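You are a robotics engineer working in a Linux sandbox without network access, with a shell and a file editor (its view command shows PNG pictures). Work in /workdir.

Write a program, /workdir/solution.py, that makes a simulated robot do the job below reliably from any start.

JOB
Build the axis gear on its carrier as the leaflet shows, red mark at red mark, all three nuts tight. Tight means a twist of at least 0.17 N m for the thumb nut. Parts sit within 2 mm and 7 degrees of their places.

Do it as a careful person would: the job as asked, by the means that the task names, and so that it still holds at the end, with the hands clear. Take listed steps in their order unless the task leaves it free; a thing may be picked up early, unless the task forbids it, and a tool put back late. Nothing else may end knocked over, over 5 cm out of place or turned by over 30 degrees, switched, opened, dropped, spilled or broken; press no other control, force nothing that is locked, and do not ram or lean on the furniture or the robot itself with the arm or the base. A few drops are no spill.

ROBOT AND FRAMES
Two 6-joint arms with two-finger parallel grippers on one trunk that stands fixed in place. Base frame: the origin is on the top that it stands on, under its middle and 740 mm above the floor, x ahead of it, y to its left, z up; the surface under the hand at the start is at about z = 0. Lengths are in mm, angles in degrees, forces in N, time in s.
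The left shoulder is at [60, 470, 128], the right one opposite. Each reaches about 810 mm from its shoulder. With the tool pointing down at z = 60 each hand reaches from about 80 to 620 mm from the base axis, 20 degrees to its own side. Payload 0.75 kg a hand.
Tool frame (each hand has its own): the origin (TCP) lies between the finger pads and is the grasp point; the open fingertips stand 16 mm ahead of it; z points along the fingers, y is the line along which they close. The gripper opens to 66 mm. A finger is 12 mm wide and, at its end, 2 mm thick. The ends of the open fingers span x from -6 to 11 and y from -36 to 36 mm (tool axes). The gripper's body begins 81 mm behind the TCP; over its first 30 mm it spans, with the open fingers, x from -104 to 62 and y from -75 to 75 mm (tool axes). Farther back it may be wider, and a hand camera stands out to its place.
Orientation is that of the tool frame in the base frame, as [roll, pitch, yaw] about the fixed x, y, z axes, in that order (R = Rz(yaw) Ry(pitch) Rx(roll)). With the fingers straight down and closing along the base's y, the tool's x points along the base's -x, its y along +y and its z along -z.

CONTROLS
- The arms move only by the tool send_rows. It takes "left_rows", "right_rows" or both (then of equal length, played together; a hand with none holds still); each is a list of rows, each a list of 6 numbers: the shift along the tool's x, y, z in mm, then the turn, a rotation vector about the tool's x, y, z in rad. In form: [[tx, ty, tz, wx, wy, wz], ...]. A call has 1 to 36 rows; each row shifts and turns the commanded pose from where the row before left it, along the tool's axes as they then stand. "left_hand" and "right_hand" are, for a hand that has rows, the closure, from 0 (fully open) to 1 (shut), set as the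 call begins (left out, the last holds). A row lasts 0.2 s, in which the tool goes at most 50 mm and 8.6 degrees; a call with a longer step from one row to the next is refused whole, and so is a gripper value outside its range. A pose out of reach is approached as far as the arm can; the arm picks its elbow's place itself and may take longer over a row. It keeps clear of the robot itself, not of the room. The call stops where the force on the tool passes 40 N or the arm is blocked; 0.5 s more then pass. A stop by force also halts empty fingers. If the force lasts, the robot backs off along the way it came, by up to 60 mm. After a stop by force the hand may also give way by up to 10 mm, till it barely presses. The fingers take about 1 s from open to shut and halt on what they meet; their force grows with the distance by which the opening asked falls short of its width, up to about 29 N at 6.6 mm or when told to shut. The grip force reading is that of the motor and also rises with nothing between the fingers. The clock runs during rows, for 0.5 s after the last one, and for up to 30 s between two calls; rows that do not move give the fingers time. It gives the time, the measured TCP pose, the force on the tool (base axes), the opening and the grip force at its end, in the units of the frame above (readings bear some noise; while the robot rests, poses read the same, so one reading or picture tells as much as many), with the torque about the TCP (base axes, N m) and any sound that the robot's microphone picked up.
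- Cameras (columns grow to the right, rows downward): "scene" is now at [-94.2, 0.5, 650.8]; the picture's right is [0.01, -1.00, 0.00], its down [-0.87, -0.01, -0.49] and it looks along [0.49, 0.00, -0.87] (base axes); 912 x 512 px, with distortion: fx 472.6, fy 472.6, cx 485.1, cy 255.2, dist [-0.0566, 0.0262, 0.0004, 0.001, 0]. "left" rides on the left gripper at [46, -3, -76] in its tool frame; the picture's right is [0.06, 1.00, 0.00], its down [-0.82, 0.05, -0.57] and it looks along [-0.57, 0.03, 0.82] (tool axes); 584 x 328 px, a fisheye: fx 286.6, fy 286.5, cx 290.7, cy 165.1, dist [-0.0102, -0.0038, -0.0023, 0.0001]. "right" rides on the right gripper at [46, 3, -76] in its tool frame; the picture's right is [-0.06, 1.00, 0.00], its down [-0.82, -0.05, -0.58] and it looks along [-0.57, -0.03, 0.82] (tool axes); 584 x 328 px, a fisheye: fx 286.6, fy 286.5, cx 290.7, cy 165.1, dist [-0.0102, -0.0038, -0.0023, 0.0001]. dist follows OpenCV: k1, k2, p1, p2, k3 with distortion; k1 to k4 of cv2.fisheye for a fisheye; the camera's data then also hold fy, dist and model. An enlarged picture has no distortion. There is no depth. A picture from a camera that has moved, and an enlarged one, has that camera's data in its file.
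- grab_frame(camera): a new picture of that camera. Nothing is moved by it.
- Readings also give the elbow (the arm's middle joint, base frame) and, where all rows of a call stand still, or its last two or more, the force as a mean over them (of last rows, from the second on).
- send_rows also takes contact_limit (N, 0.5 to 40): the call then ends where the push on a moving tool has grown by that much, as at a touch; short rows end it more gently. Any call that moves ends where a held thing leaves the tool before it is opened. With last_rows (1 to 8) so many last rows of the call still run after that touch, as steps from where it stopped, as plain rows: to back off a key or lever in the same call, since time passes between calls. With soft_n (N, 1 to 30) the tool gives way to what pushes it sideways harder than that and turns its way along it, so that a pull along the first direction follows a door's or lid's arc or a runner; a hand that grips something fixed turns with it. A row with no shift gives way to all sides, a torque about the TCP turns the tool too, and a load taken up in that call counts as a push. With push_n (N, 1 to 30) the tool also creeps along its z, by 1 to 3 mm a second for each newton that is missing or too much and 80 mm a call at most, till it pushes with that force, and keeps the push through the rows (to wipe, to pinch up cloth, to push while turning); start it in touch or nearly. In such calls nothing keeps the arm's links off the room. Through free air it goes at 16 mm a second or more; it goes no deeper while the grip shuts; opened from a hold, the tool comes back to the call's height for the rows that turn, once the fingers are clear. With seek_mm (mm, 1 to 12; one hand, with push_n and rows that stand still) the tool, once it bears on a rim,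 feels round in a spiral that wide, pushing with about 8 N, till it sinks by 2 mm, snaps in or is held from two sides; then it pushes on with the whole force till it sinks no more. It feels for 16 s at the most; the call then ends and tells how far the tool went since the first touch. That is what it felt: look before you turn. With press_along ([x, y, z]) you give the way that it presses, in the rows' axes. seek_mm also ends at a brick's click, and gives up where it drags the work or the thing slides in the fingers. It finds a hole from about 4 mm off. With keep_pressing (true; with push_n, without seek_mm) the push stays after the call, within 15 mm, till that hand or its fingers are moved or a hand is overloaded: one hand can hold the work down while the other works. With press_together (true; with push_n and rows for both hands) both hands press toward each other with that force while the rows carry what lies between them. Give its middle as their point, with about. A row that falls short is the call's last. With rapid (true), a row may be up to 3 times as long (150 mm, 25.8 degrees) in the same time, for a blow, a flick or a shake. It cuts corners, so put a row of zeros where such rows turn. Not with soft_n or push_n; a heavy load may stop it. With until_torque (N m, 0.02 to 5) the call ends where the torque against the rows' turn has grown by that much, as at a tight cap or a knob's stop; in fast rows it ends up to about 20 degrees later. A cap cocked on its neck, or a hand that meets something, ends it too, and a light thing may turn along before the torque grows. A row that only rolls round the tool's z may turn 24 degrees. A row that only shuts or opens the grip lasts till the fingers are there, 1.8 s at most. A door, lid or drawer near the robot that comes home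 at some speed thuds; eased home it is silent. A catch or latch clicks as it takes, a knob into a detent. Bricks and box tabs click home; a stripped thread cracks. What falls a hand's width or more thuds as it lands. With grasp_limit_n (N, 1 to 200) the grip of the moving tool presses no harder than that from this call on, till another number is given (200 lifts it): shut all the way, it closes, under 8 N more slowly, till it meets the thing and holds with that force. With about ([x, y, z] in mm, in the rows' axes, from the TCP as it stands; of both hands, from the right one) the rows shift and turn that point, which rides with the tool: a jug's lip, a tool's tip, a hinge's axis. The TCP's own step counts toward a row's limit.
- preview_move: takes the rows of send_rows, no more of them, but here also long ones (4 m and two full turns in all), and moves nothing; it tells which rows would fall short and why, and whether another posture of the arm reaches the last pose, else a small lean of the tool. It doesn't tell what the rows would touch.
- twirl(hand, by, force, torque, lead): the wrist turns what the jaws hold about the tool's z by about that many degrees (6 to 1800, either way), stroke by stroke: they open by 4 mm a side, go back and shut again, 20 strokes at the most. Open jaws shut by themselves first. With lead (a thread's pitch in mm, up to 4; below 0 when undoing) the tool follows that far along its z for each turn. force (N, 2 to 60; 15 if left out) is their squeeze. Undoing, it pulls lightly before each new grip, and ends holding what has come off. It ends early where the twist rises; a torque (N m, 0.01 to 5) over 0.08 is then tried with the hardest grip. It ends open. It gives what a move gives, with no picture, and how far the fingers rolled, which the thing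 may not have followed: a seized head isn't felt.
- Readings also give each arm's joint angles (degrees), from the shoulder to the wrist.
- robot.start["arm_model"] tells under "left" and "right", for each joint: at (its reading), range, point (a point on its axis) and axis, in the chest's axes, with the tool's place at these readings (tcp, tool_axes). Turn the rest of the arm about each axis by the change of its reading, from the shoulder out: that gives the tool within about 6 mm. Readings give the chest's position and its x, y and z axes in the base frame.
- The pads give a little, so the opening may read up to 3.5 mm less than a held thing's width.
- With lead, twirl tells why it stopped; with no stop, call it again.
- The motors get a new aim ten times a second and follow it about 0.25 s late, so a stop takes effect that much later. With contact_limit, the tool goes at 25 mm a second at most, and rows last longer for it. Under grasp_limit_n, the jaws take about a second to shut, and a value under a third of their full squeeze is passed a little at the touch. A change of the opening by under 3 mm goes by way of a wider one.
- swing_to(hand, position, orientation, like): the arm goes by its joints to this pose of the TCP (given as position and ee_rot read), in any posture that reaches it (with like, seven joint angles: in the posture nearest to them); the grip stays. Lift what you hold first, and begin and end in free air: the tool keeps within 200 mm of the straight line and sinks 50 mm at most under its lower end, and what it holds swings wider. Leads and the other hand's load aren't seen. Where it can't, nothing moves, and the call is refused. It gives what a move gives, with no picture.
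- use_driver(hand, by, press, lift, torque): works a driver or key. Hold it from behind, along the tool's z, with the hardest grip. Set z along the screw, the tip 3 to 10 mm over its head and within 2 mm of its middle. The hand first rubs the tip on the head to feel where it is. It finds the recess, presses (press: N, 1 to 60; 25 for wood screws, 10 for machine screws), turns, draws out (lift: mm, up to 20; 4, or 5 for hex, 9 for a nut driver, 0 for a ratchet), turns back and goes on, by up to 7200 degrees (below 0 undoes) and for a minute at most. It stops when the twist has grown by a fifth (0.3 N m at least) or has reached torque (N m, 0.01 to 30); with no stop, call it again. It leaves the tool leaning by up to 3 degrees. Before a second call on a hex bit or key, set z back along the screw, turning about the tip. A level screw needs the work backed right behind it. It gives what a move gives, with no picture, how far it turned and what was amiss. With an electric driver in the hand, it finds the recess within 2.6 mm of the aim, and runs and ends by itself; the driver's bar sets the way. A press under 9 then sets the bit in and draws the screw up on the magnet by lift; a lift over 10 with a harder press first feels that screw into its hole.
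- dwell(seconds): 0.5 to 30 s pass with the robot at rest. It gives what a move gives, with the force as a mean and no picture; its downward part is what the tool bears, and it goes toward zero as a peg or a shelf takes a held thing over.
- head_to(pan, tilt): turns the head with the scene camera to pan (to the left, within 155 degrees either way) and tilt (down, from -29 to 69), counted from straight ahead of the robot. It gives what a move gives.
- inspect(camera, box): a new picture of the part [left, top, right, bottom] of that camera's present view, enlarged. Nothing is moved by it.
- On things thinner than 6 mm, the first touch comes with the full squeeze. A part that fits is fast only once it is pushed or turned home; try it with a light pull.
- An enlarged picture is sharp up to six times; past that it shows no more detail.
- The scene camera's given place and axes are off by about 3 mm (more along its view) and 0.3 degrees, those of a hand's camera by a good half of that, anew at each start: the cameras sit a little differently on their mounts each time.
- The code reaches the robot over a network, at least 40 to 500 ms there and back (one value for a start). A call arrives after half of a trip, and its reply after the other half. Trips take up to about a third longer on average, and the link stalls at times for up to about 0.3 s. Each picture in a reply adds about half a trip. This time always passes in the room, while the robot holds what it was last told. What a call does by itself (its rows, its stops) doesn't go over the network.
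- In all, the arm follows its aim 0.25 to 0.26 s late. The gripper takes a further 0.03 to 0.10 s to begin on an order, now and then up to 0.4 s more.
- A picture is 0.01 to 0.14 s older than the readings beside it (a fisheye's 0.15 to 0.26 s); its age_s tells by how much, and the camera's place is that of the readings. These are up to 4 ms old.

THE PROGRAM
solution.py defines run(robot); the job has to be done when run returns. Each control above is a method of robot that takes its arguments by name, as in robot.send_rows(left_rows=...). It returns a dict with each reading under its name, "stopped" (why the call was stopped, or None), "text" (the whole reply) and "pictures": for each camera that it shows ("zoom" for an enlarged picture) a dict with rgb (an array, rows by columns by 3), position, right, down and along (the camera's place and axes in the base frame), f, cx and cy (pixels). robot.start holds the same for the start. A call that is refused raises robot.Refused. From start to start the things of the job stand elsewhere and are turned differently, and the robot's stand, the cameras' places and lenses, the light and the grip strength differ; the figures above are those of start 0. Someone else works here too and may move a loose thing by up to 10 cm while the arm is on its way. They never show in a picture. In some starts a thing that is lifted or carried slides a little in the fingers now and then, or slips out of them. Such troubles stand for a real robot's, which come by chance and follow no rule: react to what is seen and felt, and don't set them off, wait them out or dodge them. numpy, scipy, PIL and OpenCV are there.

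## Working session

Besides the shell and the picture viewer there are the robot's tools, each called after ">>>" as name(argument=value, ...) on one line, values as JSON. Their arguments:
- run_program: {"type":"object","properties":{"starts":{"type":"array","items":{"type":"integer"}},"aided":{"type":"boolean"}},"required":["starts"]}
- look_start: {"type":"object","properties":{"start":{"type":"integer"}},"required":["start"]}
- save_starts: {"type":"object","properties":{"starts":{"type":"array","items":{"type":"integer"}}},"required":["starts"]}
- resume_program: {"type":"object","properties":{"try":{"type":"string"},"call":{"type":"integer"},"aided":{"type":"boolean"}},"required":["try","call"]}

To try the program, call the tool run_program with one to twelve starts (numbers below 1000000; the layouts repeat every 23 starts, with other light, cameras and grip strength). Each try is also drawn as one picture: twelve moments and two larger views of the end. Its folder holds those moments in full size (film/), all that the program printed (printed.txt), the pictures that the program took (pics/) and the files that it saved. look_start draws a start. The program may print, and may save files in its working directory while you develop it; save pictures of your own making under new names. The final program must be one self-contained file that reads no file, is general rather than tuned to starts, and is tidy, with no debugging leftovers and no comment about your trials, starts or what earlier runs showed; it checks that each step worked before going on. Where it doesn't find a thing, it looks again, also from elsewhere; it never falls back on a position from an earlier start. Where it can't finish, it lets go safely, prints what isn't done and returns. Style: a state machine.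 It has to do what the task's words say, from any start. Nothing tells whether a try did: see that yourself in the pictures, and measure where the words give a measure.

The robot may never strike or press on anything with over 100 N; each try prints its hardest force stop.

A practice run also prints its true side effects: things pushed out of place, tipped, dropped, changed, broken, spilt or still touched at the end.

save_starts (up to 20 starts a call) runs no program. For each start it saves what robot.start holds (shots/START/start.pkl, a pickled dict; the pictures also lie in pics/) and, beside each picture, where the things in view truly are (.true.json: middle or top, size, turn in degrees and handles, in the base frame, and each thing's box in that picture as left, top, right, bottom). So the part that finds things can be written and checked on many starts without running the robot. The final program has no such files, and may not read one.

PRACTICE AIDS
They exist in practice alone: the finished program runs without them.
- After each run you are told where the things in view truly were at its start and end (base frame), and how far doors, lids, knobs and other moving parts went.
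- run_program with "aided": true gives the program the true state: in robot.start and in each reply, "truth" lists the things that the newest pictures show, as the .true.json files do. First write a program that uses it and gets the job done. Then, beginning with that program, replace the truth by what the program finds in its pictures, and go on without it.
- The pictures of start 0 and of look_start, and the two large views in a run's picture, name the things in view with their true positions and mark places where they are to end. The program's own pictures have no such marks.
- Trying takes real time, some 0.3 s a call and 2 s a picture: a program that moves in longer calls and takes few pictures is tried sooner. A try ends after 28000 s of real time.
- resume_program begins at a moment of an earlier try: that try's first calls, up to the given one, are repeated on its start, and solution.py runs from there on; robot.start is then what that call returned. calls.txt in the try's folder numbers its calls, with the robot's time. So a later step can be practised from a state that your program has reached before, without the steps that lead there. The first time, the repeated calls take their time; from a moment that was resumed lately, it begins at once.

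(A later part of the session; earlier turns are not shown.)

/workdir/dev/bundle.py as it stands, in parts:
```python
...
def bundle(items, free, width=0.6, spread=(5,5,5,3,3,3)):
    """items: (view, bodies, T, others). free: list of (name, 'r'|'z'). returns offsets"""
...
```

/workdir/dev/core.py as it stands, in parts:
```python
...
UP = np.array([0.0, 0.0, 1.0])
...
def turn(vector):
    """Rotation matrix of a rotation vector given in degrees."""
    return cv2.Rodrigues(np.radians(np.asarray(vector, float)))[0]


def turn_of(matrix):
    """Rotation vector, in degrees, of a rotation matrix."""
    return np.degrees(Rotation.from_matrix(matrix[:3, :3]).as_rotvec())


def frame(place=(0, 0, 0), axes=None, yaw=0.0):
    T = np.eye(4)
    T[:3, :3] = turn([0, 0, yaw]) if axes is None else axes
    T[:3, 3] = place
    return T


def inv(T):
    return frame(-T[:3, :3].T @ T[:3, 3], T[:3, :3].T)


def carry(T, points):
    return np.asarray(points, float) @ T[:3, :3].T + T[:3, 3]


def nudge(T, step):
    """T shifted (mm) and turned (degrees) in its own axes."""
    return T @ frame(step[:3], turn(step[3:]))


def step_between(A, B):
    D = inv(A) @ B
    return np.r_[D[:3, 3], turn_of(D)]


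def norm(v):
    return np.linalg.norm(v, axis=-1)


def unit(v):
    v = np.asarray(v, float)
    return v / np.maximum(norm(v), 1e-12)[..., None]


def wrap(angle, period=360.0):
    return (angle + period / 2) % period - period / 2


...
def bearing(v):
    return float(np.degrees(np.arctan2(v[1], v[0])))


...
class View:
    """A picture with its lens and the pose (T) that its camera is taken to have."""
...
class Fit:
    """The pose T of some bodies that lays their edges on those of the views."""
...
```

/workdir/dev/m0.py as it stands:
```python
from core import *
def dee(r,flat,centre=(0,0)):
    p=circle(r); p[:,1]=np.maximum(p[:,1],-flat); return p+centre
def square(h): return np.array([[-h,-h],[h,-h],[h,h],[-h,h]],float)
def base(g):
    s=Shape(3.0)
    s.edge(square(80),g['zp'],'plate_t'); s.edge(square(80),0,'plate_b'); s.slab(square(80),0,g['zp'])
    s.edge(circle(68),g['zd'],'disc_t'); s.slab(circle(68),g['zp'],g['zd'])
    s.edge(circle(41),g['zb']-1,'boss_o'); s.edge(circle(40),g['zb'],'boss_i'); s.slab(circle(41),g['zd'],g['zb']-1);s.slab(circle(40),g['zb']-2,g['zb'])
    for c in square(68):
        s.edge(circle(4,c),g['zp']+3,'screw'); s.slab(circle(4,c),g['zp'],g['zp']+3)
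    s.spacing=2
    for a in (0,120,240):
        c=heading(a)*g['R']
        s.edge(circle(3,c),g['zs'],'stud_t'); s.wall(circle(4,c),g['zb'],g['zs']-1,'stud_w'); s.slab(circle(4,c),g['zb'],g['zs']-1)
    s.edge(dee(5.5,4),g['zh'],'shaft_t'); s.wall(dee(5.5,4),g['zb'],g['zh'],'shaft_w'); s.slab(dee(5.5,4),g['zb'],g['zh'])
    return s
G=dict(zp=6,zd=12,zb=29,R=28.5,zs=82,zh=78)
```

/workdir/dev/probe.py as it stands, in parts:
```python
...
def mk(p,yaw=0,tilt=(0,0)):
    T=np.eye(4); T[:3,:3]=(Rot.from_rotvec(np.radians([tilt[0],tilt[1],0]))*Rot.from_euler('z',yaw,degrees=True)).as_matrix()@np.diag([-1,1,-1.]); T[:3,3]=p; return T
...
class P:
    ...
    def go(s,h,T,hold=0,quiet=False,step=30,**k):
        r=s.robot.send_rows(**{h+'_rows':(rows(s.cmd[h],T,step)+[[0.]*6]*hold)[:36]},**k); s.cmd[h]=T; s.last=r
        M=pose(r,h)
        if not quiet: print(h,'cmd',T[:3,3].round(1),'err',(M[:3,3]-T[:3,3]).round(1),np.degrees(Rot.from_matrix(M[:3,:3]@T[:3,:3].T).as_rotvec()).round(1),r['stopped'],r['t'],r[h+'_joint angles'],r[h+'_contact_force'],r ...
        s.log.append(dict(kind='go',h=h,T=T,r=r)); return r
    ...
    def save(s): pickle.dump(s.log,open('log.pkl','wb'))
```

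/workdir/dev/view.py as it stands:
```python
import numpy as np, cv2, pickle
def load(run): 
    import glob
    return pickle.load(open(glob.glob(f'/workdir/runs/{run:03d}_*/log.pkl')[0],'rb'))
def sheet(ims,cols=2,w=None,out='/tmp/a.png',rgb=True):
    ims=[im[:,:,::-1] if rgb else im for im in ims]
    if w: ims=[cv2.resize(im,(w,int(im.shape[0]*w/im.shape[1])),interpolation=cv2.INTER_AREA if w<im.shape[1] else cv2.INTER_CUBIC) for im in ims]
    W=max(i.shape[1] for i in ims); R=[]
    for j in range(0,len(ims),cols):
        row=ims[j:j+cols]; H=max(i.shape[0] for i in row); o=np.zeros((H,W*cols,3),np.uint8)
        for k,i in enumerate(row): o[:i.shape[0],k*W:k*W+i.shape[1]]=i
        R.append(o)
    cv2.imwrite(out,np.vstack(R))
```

```bash
cd /workdir/dev; cat > t2.py <<'EOF'
from m0 import *; from view import *; from bundle import *
L=load(5); P=[l for l in L if l['kind']=='pic']
G.update(zp=6,zd=14,zb=31,R=28,zs=81,zh=77)
B=[(base(G),np.eye(4))]
v=View(P[1]['pic'])
TB=Fit([v],B,frame([302.5,-26.6,0]),[5,5,5,.5,.5,3]).T; print(TB[:3,3],turn_of(TB))
items=[];out=[]
for p in [p for p in P if p['tag']=='cal']:
    v=View(p['pic'])
    f=Fit([v],B,TB,[15,15,15,5,5,5],widths=(12,8,5,3,2,1,.5))
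    if f.share>0.3: items.append((v,B,f.T,()))
    out.append((p['cam'],p['r'],v.T,TB@inv(f.T)@v.T,f.share,f.info))
pickle.dump((L[0]['r']['arm_model'],TB,out),open('/tmp/cal5.pkl','wb'))
bundle(items,[('plate_b','z'),('disc_t','r'),('disc_t','z'),('boss_o','r'),('boss_o+boss_i','z'),('boss_i','r'),('screw','r'),('screw','z'),('screw','R'),('stud_t','z'),('stud_t','r'),('stud_t+stud_w','R'),('stud_w','r'),('shaft_t','z'),('shaft_t','r'),('shaft_w','r')],width=1.0)
EOF
python3 t2.py
cat > t3.py <<'EOF'
from core import *; import pickle
from scipy.optimize import least_squares
np.set_printoptions(suppress=True,linewidth=200,precision=2)
AM,TB,out=pickle.load(open('/tmp/cal5.pkl','rb'))
IDX=[0,1,3,4,5,6]
def fk(m,q,full=False):
    T=frame([0,0,128]); A=[];
    for j,i in enumerate(IDX):
        ax=unit(m['axis'][i]); pt=np.array(m['point'][i]); R=turn(ax*(q[j]-m['at'][i]))
        A.append((T[:3,:3]@ax,carry(T,pt)))
        T=T@frame(pt-R@pt,R)
    T=T@frame(m['tcp'],Rotation.from_matrix(np.array(m['tool_axes']).T).as_matrix())
    return (T,A) if full else T
def pose(r,h): return frame(r[h+'_position'],Rotation.from_euler('xyz',r[h+'_ee_rot'],degrees=True).as_matrix())
if __name__=='__main__':
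  for h in ('right','left'):
    m=AM[h]; D=[o for o in out if o[0]==h]
    E=np.array([step_between(fk(m,np.array(o[1][h+'_joint angles'])[IDX]),pose(o[1],h)) for o in D]); print('fk err',E.mean(0),E.std(0))
    C=[inv(pose(o[1],h))@o[2] for o in D]; print('cam',C[0][:3,3],np.std([step_between(C[0],c) for c in C],0))
    # per-sample equivalent joint error
    for o in D:
        q=np.array(o[1][h+'_joint angles'])[IDX]; Tt=o[3]@inv(C[0]); 
        s=least_squares(lambda d:step_between(fk(m,q+d)@inv(fk(m,q))@pose(o[1],h),Tt),np.zeros(6))
        print(q,s.x,'tcp err',Tt[:3,3]-pose(o[1],h)[:3,3],'tool',step_between(pose(o[1],h),Tt))
    def res(x):
        R=[]
        for o in D:
            q=np.array(o[1][h+'_joint angles'])[IDX]
            T=nudge(TB,x[12:18])@inv(TB)@fk(m,q+x[:6])@inv(fk(m,q))@nudge(o[2],x[6:12])
            Tt=T@inv(C[0]); R.append(step_between(Tt,o[3]@inv(C[0]))*[1,1,1,3,3,3])
        return np.r_[np.ravel(R),x[6:9]/2,x[9:12]/.3,x[12:15]/3,x[15:]/.3,x[:6]/5]
    s=least_squares(res,np.zeros(18)); print(s.x); print(res(s.x)[:-18].reshape(-1,6).std(0)/[1,1,1,3,3,3])
EOF
python3 t3.py
```

```text
[301.9696708  -26.28060534   0.99974736] [0.1246949  0.11364896 0.17603783]
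('plate_b', 'z') 0.35 +- 0.21; ('disc_t', 'r') -0.23 +- 0.03; ('disc_t', 'z') 1.49 +- 0.1; ('boss_o', 'r') -0.11 +- 0.02; ('boss_o+boss_i', 'z') 0.27 +- 0.06; ('boss_i', 'r') 0.15 +- 0.03; ('screw', 'r') 0.16 +- 0.02; ('screw', 'z') 0.48 +- 0.08; ('screw', 'R') 0.05 +- 0.04; ('stud_t', 'z') 0.19 +- 0.09; ('stud_t', 'r') -0.03 +- 0.03; ('stud_t+stud_w', 'R') 0.03 +- 0.02; ('stud_w', 'r') -0.08 +- 0.01; ('shaft_t', 'z') 0.04 +- 0.12; ('shaft_t', 'r') 0.12 +- 0.05; ('shaft_w', 'r') 0.22 +- 0.02; 
{'plate_b': 0.79, 'shaft_w': 0.63, 'boss_o': 0.67, 'plate_t': 0.74, 'screw': 0.54, 'boss_i': 0.55, 'disc_t': 0.25, 'shaft_t': 0.56, 'stud_t': 0.61, 'stud_w': 0.65}
fk err [ 0.06 -0.03  0.03 -0.01  0.02  0.02] [0.25 0.19 0.31 0.06 0.05 0.04]
cam [ 46.73   2.3  -75.89] [0.3  0.2  0.24 0.06 0.05 0.06]
[68.8 24.9 63.2 -0.4 92.4 68.5] [ 0.33  1.06 -1.88 -2.2   2.86 -1.51] tcp err [ 3.56 -4.27  1.24] tool [-3.55 -4.3  -1.19  2.72 -1.27 -1.68]
[60.6 22.9 82.   3.3 71.2 59.8] [ 0.49  0.77 -1.34 -2.18  2.52 -1.28] tcp err [ 1.33 -3.93 -0.11] tool [-1.34 -3.92 -0.25  2.74 -0.75 -2.45]
[64.5 21.1 79.  -0.3 81.6 20. ] [ 0.18  0.68 -1.07 -1.8   2.3  -1.7 ] tcp err [ 3.   -4.98  0.45] tool [ 1.36 -5.67 -0.33  2.32  1.21 -2.1 ]
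[59.6 21.  80.6  8.9 84.6 13.4] [ 0.25  0.77 -1.28 -1.98  2.55 -1.52] tcp err [ 2.46 -5.35  0.36] tool [ 2.1  -5.46 -0.75  2.4   1.59 -1.98]
[ 58.2  24.5  73.9  -0.5  82.  -31.7] [ 0.24  0.99 -1.69 -1.78  2.97 -1.62] tcp err [ 1.95 -4.85  0.87] tool [ 4.85 -1.95 -0.82  0.28  2.86 -2.04]
[ 52.8  16.8  79.9   9.   88.  -37.9] [-0.06  0.66 -1.16 -1.69  2.86 -1.82] tcp err [ 2.06 -7.67  0.97] tool [ 7.64 -1.85 -1.54 -0.15  2.89 -1.85]
[ 61.   23.6  79.1  -0.4  78.  -73.3] [ 0.05  1.03 -1.81 -1.78  3.38 -1.68] tcp err [ 3.26 -5.98  1.24] tool [ 6.56  1.85 -1.17 -2.02  2.4  -2.03]
[ 53.4  24.3  71.1   4.5  88.2 -81.7] [ 0.11  1.35 -2.15 -1.9   3.39 -1.67] tcp err [ 2.87 -5.74  0.25] tool [ 6.07  2.03 -0.52 -2.33  2.24 -1.83]
[ 61.3  18.4  76.9  -0.4  85.5 -29.1] [ 0.06  0.89 -1.4  -1.71  2.76 -1.78] tcp err [ 3.14 -5.69  0.7 ] tool [ 5.72 -3.1  -0.61  0.37  2.8  -1.93]
[ 56.5   6.   93.4   4.   73.1 -34.5] [-0.14  0.41 -0.55 -1.62  2.31 -2.13] tcp err [ 2.3  -7.95 -1.07] tool [ 8.02 -2.29 -0.05  0.03  2.68 -2.44]
[63.2 10.4 88.5 -0.4 81.5 17.9] [ 0.17  0.7  -0.88 -1.89  2.16 -1.79] tcp err [ 3.34 -5.29 -0.14] tool [ 1.41 -6.1   0.2   2.37  1.34 -2.2 ]
[67.8 18.8 73.2 -4.  95.7 22.1] [ 0.15  0.48 -0.75 -1.96  1.99 -1.64] tcp err [ 3.78 -5.41  1.57] tool [ 1.33 -6.62 -0.68  2.46  0.88 -1.54]
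[62.  25.7 75.1 -0.6 78.6 61.3] [ 0.42  0.98 -1.73 -2.09  2.74 -1.36] tcp err [ 2.33 -3.51  0.92] tool [-2.29 -3.54 -0.9   2.74 -0.83 -2.13]
[65.7 23.6 78.1 -4.1 70.7 66.1] [ 0.37  0.88 -1.48 -2.01  2.55 -1.57] tcp err [ 2.55 -3.39  0.22] tool [-2.54 -3.4  -0.23  2.53 -0.92 -2.51]
[ 62.   25.7  73.9  -0.5  80.8 106.3] [ 0.56  1.57 -2.68 -2.49  3.48 -1.27] tcp err [ 3.23 -2.41  1.08] tool [-4.01  0.52 -1.04  1.6  -3.03 -2.12]
[ 63.8  29.   71.   -4.5  84.4 109.1] [ 0.51  1.43 -2.43 -2.53  3.23 -1.4 ] tcp err [ 3.73 -2.74  1.76] tool [-4.73  0.6  -1.33  1.27 -3.13 -1.99]
[ 67.1  35.5  49.   -0.7  95.8 146.6] [ 0.34  2.49 -4.54 -2.4   4.52 -1.63] tcp err [ 4.42 -2.86  1.35] tool [-3.62  3.85 -1.28 -0.6  -3.37 -1.56]
[ 65.   33.9  59.6  -6.6  83.4 145.7] [ 0.36  1.89 -3.43 -2.3   3.92 -1.72] tcp err [ 4.02 -2.7   1.6 ] tool [-3.37  3.67 -1.07 -0.53 -3.24 -2.05]
[ 61.5  29.4  70.6  -0.6  80.8 101.5] [ 0.56  1.58 -2.77 -2.47  3.51 -1.26] tcp err [ 3.08 -2.39  1.15] tool [-3.91  0.13 -1.09  1.79 -2.87 -2.1 ]
[ 63.5  23.6  74.6   0.2  78.8 103.2] [ 0.51  1.31 -2.25 -2.45  3.23 -1.3 ] tcp err [ 3.08 -3.25  0.73] tool [-4.43 -0.48 -0.82  1.7  -2.84 -2.19]
[65.7 26.3 70.1 -0.6 84.1 66.1] [ 0.4   1.01 -1.82 -2.13  2.82 -1.35] tcp err [ 2.78 -3.73  1.27] tool [-2.81 -3.72 -1.21  2.71 -1.11 -1.89]
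[66.5 23.1 77.1 -0.6 85.4 66.4] [ 0.33  0.94 -1.6  -2.21  2.6  -1.43] tcp err [ 3.95 -3.82  1.54] tool [-3.9  -3.97 -1.29  2.68 -1.26 -1.86]
[ 0.59 -0.05  0.07 -2.31  2.24 -1.06  0.14 -0.85 -2.12 -0.27  0.16  0.11  4.36  4.29 -1.24  0.05  0.22  0.16]
[0.55 0.23 0.43 0.1  0.1  0.09]
fk err [ 0.13 -0.05  0.06 -0.    0.    0.01] [0.19 0.26 0.31 0.06 0.05 0.04]
cam [ 46.66  -1.68 -75.88] [0.51 0.49 0.33 0.05 0.04 0.04]
[65.9 29.9 57.8 -0.1 92.3 65.7] [ 0.26 -1.64  1.75  1.3  -1.18  3.27] tcp err [-7.4  -0.1   5.17] tool [ 7.39 -0.11 -5.18  1.48  0.79 -2.97]
[69.4 26.3 69.8 -6.  75.  70.1] [ 0.47 -1.7   1.83  1.09 -1.29  3.66] tcp err [-8.6   0.27  5.  ] tool [ 7.74 -0.39 -6.24  1.49  0.71 -3.49]
[65.7 22.7 70.9 -0.1 87.3 20.8] [ 0.33 -1.76  1.83  1.21 -1.5   3.48] tcp err [-7.48 -0.18  4.77] tool [ 5.23 -5.37 -4.73  1.66 -0.85 -3.22]
[60.5 22.8 68.7  9.1 83.5 14.9] [ 0.23 -2.03  2.33  0.99 -1.97  3.5 ] tcp err [-6.19  0.48  5.51] tool [ 4.5  -4.95 -4.92  1.42 -1.28 -3.46]
[ 63.3  24.   65.9  -0.1  90.1 -26. ] [ 0.18 -1.83  2.    1.36 -1.73  3.24] tcp err [-6.79 -0.44  4.73] tool [-0.34 -6.78 -4.74  0.6  -1.98 -3.08]
[ 57.3  29.9  65.3   9.9  88.4 -33.1] [-0.1  -2.24  2.84  1.42 -2.3   2.88] tcp err [-5.09  0.7   5.18] tool [ 0.52 -5.93 -4.22  0.29 -2.21 -3.17]
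[ 60.3  28.1  68.1   0.1  84.4 -74.3] [-0.   -1.89  2.22  1.55 -1.86  3.03] tcp err [-6.02 -0.26  4.66] tool [-4.4  -4.17 -4.61 -1.01 -1.93 -3.21]
[ 64.1  39.9  45.1  -9.8 102.8 -72.6] [ 0.03 -2.57  3.72  1.78 -2.68  3.28] tcp err [-6.66  0.05  2.95] tool [-4.03 -4.98 -3.46 -0.91 -2.13 -2.72]
[ 60.5  27.2  61.5  -0.1  92.  -30.2] [ 0.12 -1.95  2.24  1.35 -1.84  3.23] tcp err [-6.4  -0.34  4.88] tool [-0.36 -6.41 -4.86  0.44 -2.   -3.09]
[ 60.5  39.9  43.2  -0.8 104.7 -30.2] [ 0.03 -2.58  3.72  1.47 -2.64  3.05] tcp err [-6.1   0.05  3.91] tool [ 0.46 -6.31 -3.53  0.54 -1.99 -2.68]
[65.5 25.2 71.2 -0.1 84.2 20.3] [ 0.34 -1.86  2.11  1.15 -1.74  3.41] tcp err [-7.43 -0.05  4.55] tool [ 5.25 -5.28 -4.53  1.62 -0.95 -3.21]
[68.1 35.4 54.4 -0.4 97.8 23.1] [ 0.27 -2.04  2.65  1.33 -2.09  3.22] tcp err [-7.34 -0.25  4.03] tool [ 5.47 -5.15 -3.72  1.79 -0.82 -2.8 ]
[65.5 33.5 60.4 -0.1 86.9 64.8] [ 0.34 -1.9   2.31  1.2  -1.67  3.44] tcp err [-7.82 -0.13  4.88] tool [ 7.83 -0.17 -4.86  1.62  0.59 -3.18]
[69.6 26.6 64.4  2.  91.1 69.5] [ 0.39 -1.55  1.59  1.27 -1.36  3.48] tcp err [-7.97 -0.71  4.89] tool [ 8.18 -0.61 -4.53  1.64  0.78 -3.08]
[ 71.2  45.   33.9  -0.2 101.1 115.9] [ 0.3  -1.7   2.29  1.38 -1.52  3.36] tcp err [-7.7  -1.13  4.43] tool [ 6.24  4.62 -4.47  0.17  1.63 -2.81]
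[ 73.1  33.5  54.5  -6.8  85.  118. ] [ 0.4  -1.26  1.1   1.38 -0.74  3.45] tcp err [-8.66 -0.94  5.38] tool [ 6.52  4.47 -6.52  0.1   1.7  -3.2 ]
[ 70.3  54.9  15.   -1.4 109.5 144.9] [ 0.21 -3.63  6.09  1.5  -3.57  3.33] tcp err [-6.68 -1.98  5.32] tool [ 3.6   5.82 -5.48 -0.58  1.71 -2.64]
[ 70.2  55.7  13.7  -2.  110.6 144.9] [ 0.17 -1.37  2.5   1.64 -1.26  3.38] tcp err [-6.78 -1.99  0.99] tool [ 3.61  6.03 -1.22 -1.21  0.95 -2.62]
[ 71.1  35.3  56.   12.4  84.1 106.6] [ 0.26 -1.41  1.48  1.31 -1.28  3.33] tcp err [-6.84 -1.02  6.4 ] tool [ 7.41  3.17 -4.88  0.67  1.62 -3.23]
[ 75.2  36.4  50.7   0.8  85.4 111.7] [ 0.43 -1.17  1.13  1.31 -0.85  3.53] tcp err [-8.73 -0.96  5.27] tool [ 7.91  3.79 -5.28  0.25  1.59 -3.22]
[68.8 27.8 73.7 13.  74.4 61.5] [ 0.27 -1.7   1.79  1.26 -1.54  3.38] tcp err [-6.49 -0.12  6.46] tool [ 7.42 -1.55 -5.15  1.78  0.47 -3.5 ]
[75.  19.3 78.1  2.6 68.7 71.2] [ 0.52 -1.64  1.47  1.08 -1.18  3.65] tcp err [-8.44  0.88  6.59] tool [ 8.24 -1.22 -6.79  1.6   0.7  -3.54]
[-0.04 -0.05  0.1   1.45 -1.46  2.8   0.95  0.06 -2.57 -0.23  0.2   0.1  -4.37  5.18  2.28  0.14  0.09  0.16]
[0.37 0.31 0.86 0.13 0.15 0.08]
```

```bash
cd /workdir
cat > dev/kin.py <<'EOF'
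from core import *
UA=np.hypot(300,60); OFF=np.degrees(np.arctan2(60,300))
def Rz(a): return turn([0,0,a])
def Ry(a): return turn([0,a,0])
def fk(h,q):
    s=1 if h=='right' else -1
    R1=Rz(s*q[0]); R3=R1@Ry(q[1]+q[2]); R=R3@Rz(s*q[3])@Ry(q[4])@Rz(s*q[5])
    return frame(np.array([60,-470*s,128])+R1@Ry(q[1]+OFF)@UP*UA+R3@UP*300+R@UP*200,R)
def ik(h,T,near6=0):
    s=1 if h=='right' else -1
    w=T[:3,3]-200*T[:3,2]-[60,-470*s,128]; d=norm(w)
    c=(d*d-UA*UA-300**2)/(2*UA*300)
    if c>1: return None
    e=np.arccos(c); a=np.arctan2(norm(w[:2]),w[2])-np.arctan2(300*np.sin(e),UA+300*np.cos(e))
    q1=bearing(w); q2=np.degrees(a)-OFF; q3=np.degrees(e)+OFF
    W=(Rz(q1)@Ry(q2+q3)).T@T[:3,:3]
    q4=bearing(W[:,2]); q5=np.degrees(np.arccos(W[2,2])); q6=bearing([-W[2,0],W[2,1]])
    return np.array([s*q1,q2,q3,s*q4,q5,near6+wrap(s*q6-near6)])
def rpose(r,h): return frame(r[h+'_position'],Rotation.from_euler('xyz',r[h+'_ee_rot'],degrees=True).as_matrix())
def joints(r,h):
    q0=np.array(r[h+'_joint angles'])[[0,1,3,4,5,6]]; T=rpose(r,h); F=fk(h,q0)
    J=np.stack([step_between(F,fk(h,q0+d))/.01 for d in np.eye(6)*.01],1)
    W=np.array([1,1,1,1,1,1.])
    return q0+np.linalg.lstsq(np.vstack([J*W[:,None],np.eye(6)]),np.r_[step_between(F,T)*W,np.zeros(6)],rcond=None)[0]
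EOF
cat > solution.py <<'EOF'
import sys; sys.path.insert(0,'/workdir/dev')
from probe import *
from kin import *
np.set_printoptions(suppress=True,linewidth=200,precision=2)
def run(robot):
    p=P(robot)
    p.go('left',mk([250,420,260]))
    h='right'
    T=mk([290,-25,130]); p.go(h,T,hold=2); q0=ik(h,T); print(q0)
    print(robot.preview_move(right_rows=[[0,0,1,0,0,0]])['text'])
    print(robot.preview_move(right_rows=[[-400,0,1,0,0,0]])['text'])
    S=np.array([1,1,-1.5,1,1,1])
    def step(a,hold=0):
        r=p.go(h,fk(h,q0+a*S),quiet=True,hold=hold); q=joints(r,h)
        print(round(a,2),'q-q0',q-q0,'cmd-q',q0+a*S-q,r[h+'_contact_force'],r[h+'_torque'],r['t'])
    for a in np.arange(0,1.51,.1): step(a)
    for i in range(3): step(1.5,5)
    for a in np.arange(1.4,-1.51,-.1): step(a)
    for i in range(3): step(-1.5,5)
    for a in [1,1,1,-1,-1,-1,1.5,1.5,-1.5,-1.5,4,4,4.1,4.2,4.3,-4,-4,-4.1,-4.2,-4.3]: step(a)
    p.save()
EOF
```

```text
(no output)
```

>>> run_program(starts=[0])

```text
start 0: the program ran to its end; ended at 73 s after 76 calls; force stops 0; side effects: none; picture: runs/006_start0/film.png
truly, at the start (base frame, mm): pin ring middle [350.0, 157.0, 13.0], turned -92.0 degrees; gold cam middle [409.0, -5.0, 5.0], turned -87.0 degrees; blue disc middle [122.0, 256.0, 5.0], turned -166.0 degrees; black cam middle [471.0, 213.0, 5.0], turned 81.0 degrees; red disc middle [452.0, 343.0, 5.0], turned 131.0 degrees; ring pin middle [191.0, -48.0, 24.0], turned -143.0 degrees; ring pin middle [92.0, -285.0, 24.0], turned -79.0 degrees; ring pin middle [416.0, -45.0, 24.0], turned 2.0 degrees; ring pin middle [412.0, -426.0, 24.0], turned 140.0 degrees; ring pin middle [436.0, 48.0, 24.0], turned -29.0 degrees; ring pin middle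 [243.0, 87.0, 24.0], turned -102.0 degrees; ring pin middle [184.0, -89.0, 24.0], turned -43.0 degrees; roller sleeve middle [378.0, -181.0, 17.0], turned -111.0 degrees; roller sleeve middle [114.0, 67.0, 17.0], turned -53.0 degrees; roller sleeve middle [159.0, -362.0, 17.0], turned 165.0 degrees; carrier cover middle [451.0, -180.0, 11.0], turned -66.0 degrees
truly, at the end (base frame, mm): pin ring middle [350.0, 157.0, 13.0], turned -92.0 degrees; gold cam middle [409.0, -5.0, 5.0], turned -87.0 degrees; blue disc middle [122.0, 256.0, 5.0], turned -166.0 degrees; black cam middle [471.0, 213.0, 5.0], turned 81.0 degrees; red disc middle [452.0, 343.0, 5.0], turned 131.0 degrees; ring pin middle [191.0, -48.0, 24.0], turned -143.0 degrees; ring pin middle [92.0, -285.0, 24.0], turned -79.0 degrees; ring pin middle [416.0, -45.0, 24.0], turned 2.0 degrees; ring pin middle [412.0, -426.0, 24.0], turned 140.0 degrees; ring pin middle [436.0, 48.0, 24.0], turned -29.0 degrees; ring pin middle [243.0, 87.0, 24.0], turned -102.0 degrees; ring pin middle [184.0, -89.0, 24.0], turned -43.0 degrees; roller sleeve middle [378.0, -181.0, 17.0], turned -111.0 degrees; roller sleeve middle [114.0, 67.0, 17.0], turned -53.0 degrees; roller sleeve middle [159.0, -362.0, 17.0], turned 165.0 degrees; carrier cover middle [451.0, -180.0, 11.0], turned -66.0 degrees
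.46  1.15  0.89] cmd-q [ 0.01 -0.1  -0.23  0.54 -0.15  0.11] [-3.7, -8.7, -1.7] [0.05, -0.09, 0.09] 56.8
1 q-q0 [ 0.99  1.09 -1.27  0.48  1.12  0.89] cmd-q [ 0.01 -0.09 -0.23  0.52 -0.12  0.11] [-4.4, -9.3, -1.9] [0.0, -0.12, 0.1] 57.6
-1 q-q0 [-0.75  0.6   0.69 -1.28 -0.6  -0.44] cmd-q [-0.25 -1.6   0.81  0.28 -0.4  -0.56] [6.1, 9.9, 1.6] [0.0, 0.09, -0.11] 58.4
-1 q-q0 [-0.75  0.57  0.72 -1.39 -0.56 -0.53] cmd-q [-0.25 -1.57  0.78  0.39 -0.44 -0.47] [4.8, 8.6, -0.1] [-0.01, 0.07, -0.12] 59.2
-1 q-q0 [-0.75  0.54  0.76 -1.39 -0.58 -0.53] cmd-q [-0.25 -1.54  0.74  0.39 -0.42 -0.47] [4.7, 8.2, 0.4] [0.01, 0.04, -0.09] 60.1
1.5 q-q0 [ 1.59  1.26 -1.64  0.66  1.47  1.43] cmd-q [-0.09  0.24 -0.61  0.84  0.03  0.07] [-3.9, -9.7, -2.4] [0.02, -0.08, 0.09] 61.1
1.5 q-q0 [ 1.59  1.3  -1.72  0.66  1.49  1.43] cmd-q [-0.09  0.2  -0.53  0.84  0.01  0.07] [-4.8, -7.7, -2.7] [0.03, -0.05, 0.09] 61.9
-1.5 q-q0 [-1.39  0.16  1.19 -1.63 -1.19 -1.23] cmd-q [-0.11 -1.66  1.06  0.13 -0.31 -0.27] [4.9, 10.8, 1.0] [0.0, 0.1, -0.11] 62.9
-1.5 q-q0 [-1.39  0.13  1.22 -1.64 -1.2  -1.28] cmd-q [-0.11 -1.63  1.03  0.14 -0.3  -0.22] [5.1, 9.5, 0.6] [-0.01, 0.08, -0.04] 63.7
4 q-q0 [ 3.91  4.26 -6.18  3.43  4.33  3.69] cmd-q [ 0.09 -0.26  0.18  0.57 -0.33  0.31] [-3.8, -10.3, -2.3] [0.0, -0.07, 0.09] 64.9
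4 q-q0 [ 3.91  4.44 -6.46  3.45  4.49  3.74] cmd-q [ 0.09 -0.44  0.46  0.55 -0.49  0.26] [-1.8, -8.4, -1.2] [0.05, -0.05, 0.06] 65.7
4.1 q-q0 [ 3.92  4.46 -6.46  3.46  4.47  3.95] cmd-q [ 0.18 -0.36  0.31  0.64 -0.37  0.15] [-4.3, -9.6, -2.5] [0.08, -0.08, 0.11] 66.5
4.2 q-q0 [ 4.13  4.46 -6.52  3.46  4.51  4.15] cmd-q [ 0.07 -0.26  0.22  0.74 -0.31  0.05] [-2.4, -4.9, -0.9] [-0.08, -0.01, 0.11] 67.4
4.3 q-q0 [ 4.31  4.5  -6.55  3.46  4.47  4.25] cmd-q [-0.01 -0.2   0.1   0.84 -0.17  0.05] [-3.3, -6.8, -0.6] [0.01, -0.03, 0.08] 68.2
-4 q-q0 [-3.92 -2.25  4.85 -4.15 -3.47 -3.52] cmd-q [-0.08 -1.75  1.15  0.15 -0.53 -0.48] [6.0, 8.8, 0.6] [-0.02, 0.09, -0.1] 69.6
-4 q-q0 [-3.91 -2.39  5.1  -4.18 -3.67 -3.61] cmd-q [-0.09 -1.61  0.9   0.18 -0.33 -0.39] [5.3, 9.8, 0.5] [0.0, 0.13, -0.08] 70.4
-4.1 q-q0 [-3.92 -2.41  5.13 -4.18 -3.69 -3.71] cmd-q [-0.18 -1.69  1.02  0.08 -0.41 -0.39] [4.1, 8.3, 1.0] [-0.02, 0.06, -0.09] 71.2
-4.2 q-q0 [-3.93 -2.43  5.12 -4.2  -3.68 -3.87] cmd-q [-0.27 -1.77  1.18  0.   -0.52 -0.33] [4.6, 7.9, -0.2] [0.03, 0.02, -0.09] 72.0
-4.3 q-q0 [-4.01 -2.64  5.27 -4.49 -3.71 -3.93] cmd-q [-0.29 -1.66  1.18  0.19 -0.59 -0.37] [4.0, 8.0, 0.4] [0.06, 0.07, -0.08] 72.9
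```

```bash
cd /workdir; cut -c1-260 runs/006_start0/printed.txt | sed 's/  */ /g'
```

```text
left cmd [250. 420. 260.] err [-0.6 2.2 -0.6] [-0.8 -0.3 -0. ] None 3.4 [13.5, -30.9, 0.0, 112.7, 0.7, 97.8, 13.6] [4.1, -2.5, 2.4] 66.0
right cmd [290. -25. 130.] err [ 1.8 -2.2 -0.7] [-0.5 -0. 0.3] None 6.2 [62.4, 30.3, 0.0, 65.0, -0.2, 85.2, 62.1] [-4.5, -9.5, -2.5] 65.8
[62.67 30.06 65.22 0. 84.72 62.67]
every row is in reach
right hand would fall short: row 1 (row 1: the arm is stretched; short by 276.0 mm and 0.0 degrees; no clear posture reaches the last pose from here)
0.0 q-q0 [-0.22 0.23 -0.26 -0.2 0.55 -0.54] cmd-q [ 0.22 -0.23 0.26 0.2 -0.55 0.54] [-3.9, -9.0, -1.8] [0.04, 0.01, 0.08] 7.2
0.1 q-q0 [-0.2 0.29 -0.29 -0.19 0.55 -0.33] cmd-q [ 0.3 -0.19 0.14 0.29 -0.45 0.43] [-4.2, -8.3, -3.0] [0.06, 0.0, 0.08] 8.0
0.2 q-q0 [-0.05 0.28 -0.28 -0.2 0.5 -0.2 ] cmd-q [ 0.25 -0.08 -0.02 0.4 -0.3 0.4 ] [-2.7, -7.6, -1.8] [0.02, 0.03, 0.08] 8.8
0.3 q-q0 [ 0.13 0.32 -0.38 -0.22 0.55 -0.06] cmd-q [ 0.17 -0.02 -0.07 0.52 -0.25 0.36] [-2.4, -6.9, -1.6] [-0.03, 0.1, 0.09] 9.7
0.4 q-q0 [ 0.29 0.37 -0.39 -0.22 0.51 0.12] cmd-q [ 0.11 0.03 -0.21 0.62 -0.11 0.28] [-2.5, -7.7, -1.7] [-0.05, 0.03, 0.1] 10.5
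0.5 q-q0 [ 0.45 0.37 -0.38 -0.21 0.52 0.25] cmd-q [ 0.05 0.13 -0.37 0.71 -0.02 0.25] [-2.9, -7.1, -0.1] [0.0, 0.03, 0.08] 11.3
0.6 q-q0 [ 0.51 0.54 -0.6 -0.14 0.65 0.38] cmd-q [ 0.09 0.06 -0.3 0.74 -0.05 0.22] [-3.4, -8.8, -2.6] [-0.06, -0.01, 0.09] 12.1
0.7 q-q0 [ 0.57 0.61 -0.65 -0.03 0.51 0.35] cmd-q [ 0.13 0.09 -0.4 0.73 0.19 0.35] [-1.3, -4.9, -1.1] [-0.04, -0.06, 0.09] 12.9
0.8 q-q0 [ 0.61 0.92 -1.17 0.28 1.35 0.36] cmd-q [ 0.19 -0.12 -0.03 0.52 -0.55 0.44] [-3.5, -9.2, -2.0] [0.01, -0.06, 0.08] 13.7
0.9 q-q0 [ 0.73 1.09 -1.26 0.3 1.35 0.42] cmd-q [ 0.17 -0.19 -0.09 0.6 -0.45 0.48] [-4.3, -9.3, -2.4] [0.01, -0.04, 0.07] 14.5
1.0 q-q0 [ 0.88 1.17 -1.41 0.27 1.34 0.54] cmd-q [ 0.12 -0.17 -0.09 0.73 -0.34 0.46] [-4.3, -9.3, -2.9] [0.01, -0.04, 0.06] 15.4
1.1 q-q0 [ 1.04 1.25 -1.54 0.39 1.33 1.07] cmd-q [ 0.06 -0.15 -0.11 0.71 -0.23 0.03] [-3.7, -7.8, -1.3] [-0.03, -0.04, 0.09] 16.2
1.2 q-q0 [ 1.06 1.27 -1.63 0.52 1.39 1.07] cmd-q [ 0.14 -0.07 -0.17 0.68 -0.19 0.13] [-3.7, -9.3, -1.6] [0.04, -0.05, 0.05] 17.0
1.3 q-q0 [ 1.23 1.31 -1.67 0.58 1.36 1.16] cmd-q [ 0.07 -0.01 -0.28 0.72 -0.06 0.14] [-1.9, -5.5, -0.8] [-0.08, -0.05, 0.14] 17.8
1.4 q-q0 [ 1.27 1.31 -1.68 0.58 1.35 1.23] cmd-q [ 0.13 0.09 -0.42 0.82 0.05 0.17] [-3.8, -7.4, -1.2] [0.02, -0.06, 0.11] 18.6
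1.5 q-q0 [ 1.41 1.48 -2.02 1.07 1.61 1.33] cmd-q [ 0.09 0.02 -0.23 0.43 -0.11 0.17] [-3.7, -9.1, -1.6] [0.03, -0.09, 0.01] 19.4
1.5 q-q0 [ 1.42 1.51 -2.11 1.09 1.63 1.34] cmd-q [ 0.08 -0.01 -0.14 0.41 -0.13 0.16] [-3.7, -7.7, -2.3] [0.02, -0.07, 0.03] 21.2
1.5 q-q0 [ 1.41 1.57 -2.2 1.14 1.62 1.33] cmd-q [ 0.09 -0.07 -0.05 0.36 -0.12 0.17] [-4.3, -7.7, -1.2] [0.05, -0.05, 0.05] 23.1
1.5 q-q0 [ 1.42 1.58 -2.23 1.14 1.61 1.33] cmd-q [ 0.08 -0.08 -0.02 0.36 -0.11 0.17] [-2.6, -7.7, -2.1] [0.03, -0.04, -0.01] 24.9
1.4 q-q0 [ 1.42 1.59 -2.25 1.14 1.65 1.33] cmd-q [-0.02 -0.19 0.15 0.26 -0.25 0.07] [-3.0, -6.5, -1.6] [0.02, -0.07, -0.07] 25.7
1.3 q-q0 [ 1.44 1.58 -2.25 0.81 1.76 1.35] cmd-q [-0.14 -0.28 0.3 0.49 -0.46 -0.05] [-3.3, -7.3, -1.6] [0.08, 0.02, 0.01] 26.5
1.2 q-q0 [ 1.43 1.59 -2.29 0.81 1.8 1.35] cmd-q [-0.23 -0.39 0.49 0.39 -0.6 -0.15] [-4.3, -8.3, -2.5] [0.08, 0.0, -0.03] 27.3
1.1 q-q0 [ 1.43 1.58 -2.3 0.81 1.81 1.35] cmd-q [-0.33 -0.48 0.65 0.29 -0.71 -0.25] [-2.2, -3.3, 0.2] [-0.01, 0.09, -0.06] 28.1
1.0 q-q0 [ 1.24 1.61 -2.34 0.81 1.79 1.25] cmd-q [-0.24 -0.61 0.84 0.19 -0.79 -0.25] [-1.7, -3.7, -0.9] [0.0, 0.04, -0.08] 28.9
0.9 q-q0 [ 1.2 1.63 -2.18 0.7 1.25 1.29] cmd-q [-0.3 -0.73 0.83 0.2 -0.35 -0.39] [2.6, 7.3, 1.9] [-0.04, 0.1, -0.1] 29.8
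0.8 q-q0 [ 1.2 1.63 -2.08 0.36 1.17 1.25] cmd-q [-0.4 -0.83 0.88 0.44 -0.37 -0.45] [1.8, 3.7, 1.8] [0.01, 0.06, -0.07] 30.6
0.7 q-q0 [ 1.16 1.62 -2. 0.38 1.13 1.28] cmd-q [-0.46 -0.92 0.95 0.32 -0.43 -0.58] [2.4, 6.2, 1.5] [0.04, 0.02, -0.05] 31.4
0.6 q-q0 [ 0.93 1.61 -1.69 0.36 1.02 1.12] cmd-q [-0.33 -1.01 0.79 0.24 -0.42 -0.52] [2.7, 7.6, 1.8] [-0.02, 0.06, -0.08] 32.2
0.5 q-q0 [ 0.79 1.59 -1.67 0.35 1.04 0.94] cmd-q [-0.29 -1.09 0.92 0.15 -0.54 -0.44] [2.8, 5.0, 0.6] [0.1, 0.02, -0.08] 33.0
0.4 q-q0 [ 0.64 1.61 -1.65 0.37 1.03 0.87] cmd-q [-0.24 -1.21 1.05 0.03 -0.63 -0.47] [2.6, 7.4, 1.4] [-0.04, 0.08, -0.1] 33.8
0.3 q-q0 [ 0.64 1.57 -1.13 -0.13 0.44 0.84] cmd-q [-0.34 -1.27 0.68 0.43 -0.14 -0.54] [5.1, 9.4, 1.0] [-0.04, 0.11, -0.04] 34.6
0.2 q-q0 [ 0.52 1.57 -0.82 -0.12 0.2 0.83] cmd-q [-0.32 -1.37 0.52 0.32 -0. -0.63] [4.3, 10.1, 2.0] [-0.07, 0.07, -0.09] 35.4
0.1 q-q0 [ 0.42 1.55 -0.78 -0.12 0.23 0.73] cmd-q [-0.32 -1.45 0.63 0.22 -0.13 -0.63] [3.8, 8.7, 0.4] [0.01, 0.04, -0.1] 36.2
-0.0 q-q0 [ 0.27 1.51 -0.72 -0.1 0.17 0.66] cmd-q [-0.27 -1.51 0.72 0.1 -0.17 -0.66] [4.4, 8.1, 1.6] [0.05, 0.07, -0.07] 37.1
-0.1 q-q0 [ 0.26 1.49 -0.69 -0.58 0.2 0.37] cmd-q [-0.36 -1.59 0.84 0.48 -0.3 -0.47] [3.5, 7.7, 0.0] [0.06, 0.05, -0.07] 37.9
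-0.2 q-q0 [ 0.26 1.49 -0.7 -0.6 0.23 0.28] cmd-q [-0.46 -1.69 1. 0.4 -0.43 -0.48] [6.0, 10.2, 0.0] [0.05, 0.03, -0.11] 38.7
-0.3 q-q0 [ 0.03 1.3 -0.42 -0.62 0.15 0.06] cmd-q [-0.33 -1.6 0.87 0.32 -0.45 -0.36] [4.5, 10.5, 1.5] [-0.04, 0.05, -0.12] 39.5
-0.4 q-q0 [-0.13 1.27 -0.37 -0.62 0.14 -0.17] cmd-q [-0.27 -1.67 0.97 0.22 -0.54 -0.23] [3.1, 8.8, -0.5] [0.05, 0.0, -0.09] 40.4
-0.5 q-q0 [-0.22 0.96 -0.06 -0.83 -0.16 -0.2 ] cmd-q [-0.28 -1.46 0.81 0.33 -0.34 -0.3 ] [4.8, 10.7, 2.1] [-0.06, 0.09, -0.07] 41.2
-0.6 q-q0 [-0.37 0.96 -0.05 -0.81 -0.15 -0.28] cmd-q [-0.23 -1.56 0.95 0.21 -0.45 -0.32] [4.5, 8.7, 1.0] [-0.01, 0.1, -0.08] 42.0
-0.7 q-q0 [-0.5 0.89 0.02 -0.81 -0.18 -0.44] cmd-q [-0.2 -1.59 1.03 0.11 -0.52 -0.26] [3.8, 9.3, -0.1] [-0.01, 0.06, -0.1] 42.9
-0.8 q-q0 [-0.65 0.85 0.13 -0.83 -0.3 -0.56] cmd-q [-0.15 -1.65 1.07 0.03 -0.5 -0.24] [4.1, 9.9, 0.3] [0.01, 0.08, -0.12] 43.7
-0.9 q-q0 [-0.67 0.77 0.42 -1.28 -0.47 -0.65] cmd-q [-0.23 -1.67 0.93 0.38 -0.43 -0.25] [4.9, 10.0, 1.1] [-0.04, 0.08, -0.07] 44.5
-1.0 q-q0 [-0.69 0.63 0.57 -1.34 -0.47 -0.6 ] cmd-q [-0.31 -1.63 0.93 0.34 -0.53 -0.4 ] [5.2, 9.7, 1.8] [-0.05, 0.07, -0.09] 45.5
-1.1 q-q0 [-0.83 0.62 0.6 -1.34 -0.46 -0.62] cmd-q [-0.27 -1.72 1.05 0.24 -0.64 -0.48] [3.8, 9.7, -1.1] [0.03, 0.06, -0.08] 46.3
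-1.2 q-q0 [-0.98 0.55 0.68 -1.42 -0.6 -0.74] cmd-q [-0.22 -1.75 1.12 0.22 -0.6 -0.46] [5.0, 9.4, 0.3] [-0.01, 0.1, -0.09] 47.1
-1.3 q-q0 [-0.97 0.15 1.21 -1.55 -0.95 -0.78] cmd-q [-0.33 -1.45 0.74 0.25 -0.35 -0.52] [4.8, 9.5, 0.9] [-0.01, 0.05, -0.11] 47.9
-1.4 q-q0 [-1.01 0.03 1.3 -1.54 -0.98 -0.8 ] cmd-q [-0.39 -1.43 0.8 0.14 -0.42 -0.6 ] [4.4, 9.1, 0.6] [0.02, 0.05, -0.09] 48.7
-1.5 q-q0 [-1.23 0.02 1.33 -1.53 -0.96 -0.96] cmd-q [-0.27 -1.52 0.92 0.03 -0.54 -0.54] [4.0, 8.3, 0.2] [0.03, 0.03, -0.1] 49.5
-1.5 q-q0 [-1.26 -0.03 1.36 -1.52 -0.96 -0.97] cmd-q [-0.24 -1.47 0.89 0.02 -0.54 -0.53] [4.4, 7.5, -0.6] [0.03, 0.06, -0.11] 51.4
-1.5 q-q0 [-1.26 -0.07 1.41 -1.57 -0.97 -0.97] cmd-q [-0.24 -1.43 0.84 0.07 -0.53 -0.53] [3.8, 6.5, 0.1] [0.06, 0.01, -0.09] 53.2
-1.5 q-q0 [-1.26 -0.07 1.38 -1.57 -0.98 -0.97] cmd-q [-0.24 -1.43 0.87 0.07 -0.52 -0.53] [2.4, 6.7, 1.9] [-0.01, 0.05, -0.14] 55.0
1 q-q0 [ 1. 0.98 -1.04 0.38 0.96 0.85] cmd-q [ 0. 0.02 -0.46 0.62 0.04 0.15] [-4.5, -9.5, -1.7] [0.01, -0.04, 0.14] 56.0
1 q-q0 [ 0.99 1.1 -1.27 0.46 1.15 0.89] cmd-q [ 0.01 -0.1 -0.23 0.54 -0.15 0.11] [-3.7, -8.7, -1.7] [0.05, -0.09, 0.09] 56.8
1 q-q0 [ 0.99 1.09 -1.27 0.48 1.12 0.89] cmd-q [ 0.01 -0.09 -0.23 0.52 -0.12 0.11] [-4.4, -9.3, -1.9] [0.0, -0.12, 0.1] 57.6
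-1 q-q0 [-0.75 0.6 0.69 -1.28 -0.6 -0.44] cmd-q [-0.25 -1.6 0.81 0.28 -0.4 -0.56] [6.1, 9.9, 1.6] [0.0, 0.09, -0.11] 58.4
-1 q-q0 [-0.75 0.57 0.72 -1.39 -0.56 -0.53] cmd-q [-0.25 -1.57 0.78 0.39 -0.44 -0.47] [4.8, 8.6, -0.1] [-0.01, 0.07, -0.12] 59.2
-1 q-q0 [-0.75 0.54 0.76 -1.39 -0.58 -0.53] cmd-q [-0.25 -1.54 0.74 0.39 -0.42 -0.47] [4.7, 8.2, 0.4] [0.01, 0.04, -0.09] 60.1
1.5 q-q0 [ 1.59 1.26 -1.64 0.66 1.47 1.43] cmd-q [-0.09 0.24 -0.61 0.84 0.03 0.07] [-3.9, -9.7, -2.4] [0.02, -0.08, 0.09] 61.1
1.5 q-q0 [ 1.59 1.3 -1.72 0.66 1.49 1.43] cmd-q [-0.09 0.2 -0.53 0.84 0.01 0.07] [-4.8, -7.7, -2.7] [0.03, -0.05, 0.09] 61.9
-1.5 q-q0 [-1.39 0.16 1.19 -1.63 -1.19 -1.23] cmd-q [-0.11 -1.66 1.06 0.13 -0.31 -0.27] [4.9, 10.8, 1.0] [0.0, 0.1, -0.11] 62.9
-1.5 q-q0 [-1.39 0.13 1.22 -1.64 -1.2 -1.28] cmd-q [-0.11 -1.63 1.03 0.14 -0.3 -0.22] [5.1, 9.5, 0.6] [-0.01, 0.08, -0.04] 63.7
4 q-q0 [ 3.91 4.26 -6.18 3.43 4.33 3.69] cmd-q [ 0.09 -0.26 0.18 0.57 -0.33 0.31] [-3.8, -10.3, -2.3] [0.0, -0.07, 0.09] 64.9
4 q-q0 [ 3.91 4.44 -6.46 3.45 4.49 3.74] cmd-q [ 0.09 -0.44 0.46 0.55 -0.49 0.26] [-1.8, -8.4, -1.2] [0.05, -0.05, 0.06] 65.7
4.1 q-q0 [ 3.92 4.46 -6.46 3.46 4.47 3.95] cmd-q [ 0.18 -0.36 0.31 0.64 -0.37 0.15] [-4.3, -9.6, -2.5] [0.08, -0.08, 0.11] 66.5
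4.2 q-q0 [ 4.13 4.46 -6.52 3.46 4.51 4.15] cmd-q [ 0.07 -0.26 0.22 0.74 -0.31 0.05] [-2.4, -4.9, -0.9] [-0.08, -0.01, 0.11] 67.4
4.3 q-q0 [ 4.31 4.5 -6.55 3.46 4.47 4.25] cmd-q [-0.01 -0.2 0.1 0.84 -0.17 0.05] [-3.3, -6.8, -0.6] [0.01, -0.03, 0.08] 68.2
-4 q-q0 [-3.92 -2.25 4.85 -4.15 -3.47 -3.52] cmd-q [-0.08 -1.75 1.15 0.15 -0.53 -0.48] [6.0, 8.8, 0.6] [-0.02, 0.09, -0.1] 69.6
-4 q-q0 [-3.91 -2.39 5.1 -4.18 -3.67 -3.61] cmd-q [-0.09 -1.61 0.9 0.18 -0.33 -0.39] [5.3, 9.8, 0.5] [0.0, 0.13, -0.08] 70.4
-4.1 q-q0 [-3.92 -2.41 5.13 -4.18 -3.69 -3.71] cmd-q [-0.18 -1.69 1.02 0.08 -0.41 -0.39] [4.1, 8.3, 1.0] [-0.02, 0.06, -0.09] 71.2
-4.2 q-q0 [-3.93 -2.43 5.12 -4.2 -3.68 -3.87] cmd-q [-0.27 -1.77 1.18 0. -0.52 -0.33] [4.6, 7.9, -0.2] [0.03, 0.02, -0.09] 72.0
-4.3 q-q0 [-4.01 -2.64 5.27 -4.49 -3.71 -3.93] cmd-q [-0.29 -1.66 1.18 0.19 -0.59 -0.37] [4.0, 8.0, 0.4] [0.06, 0.07, -0.08] 72.9
```

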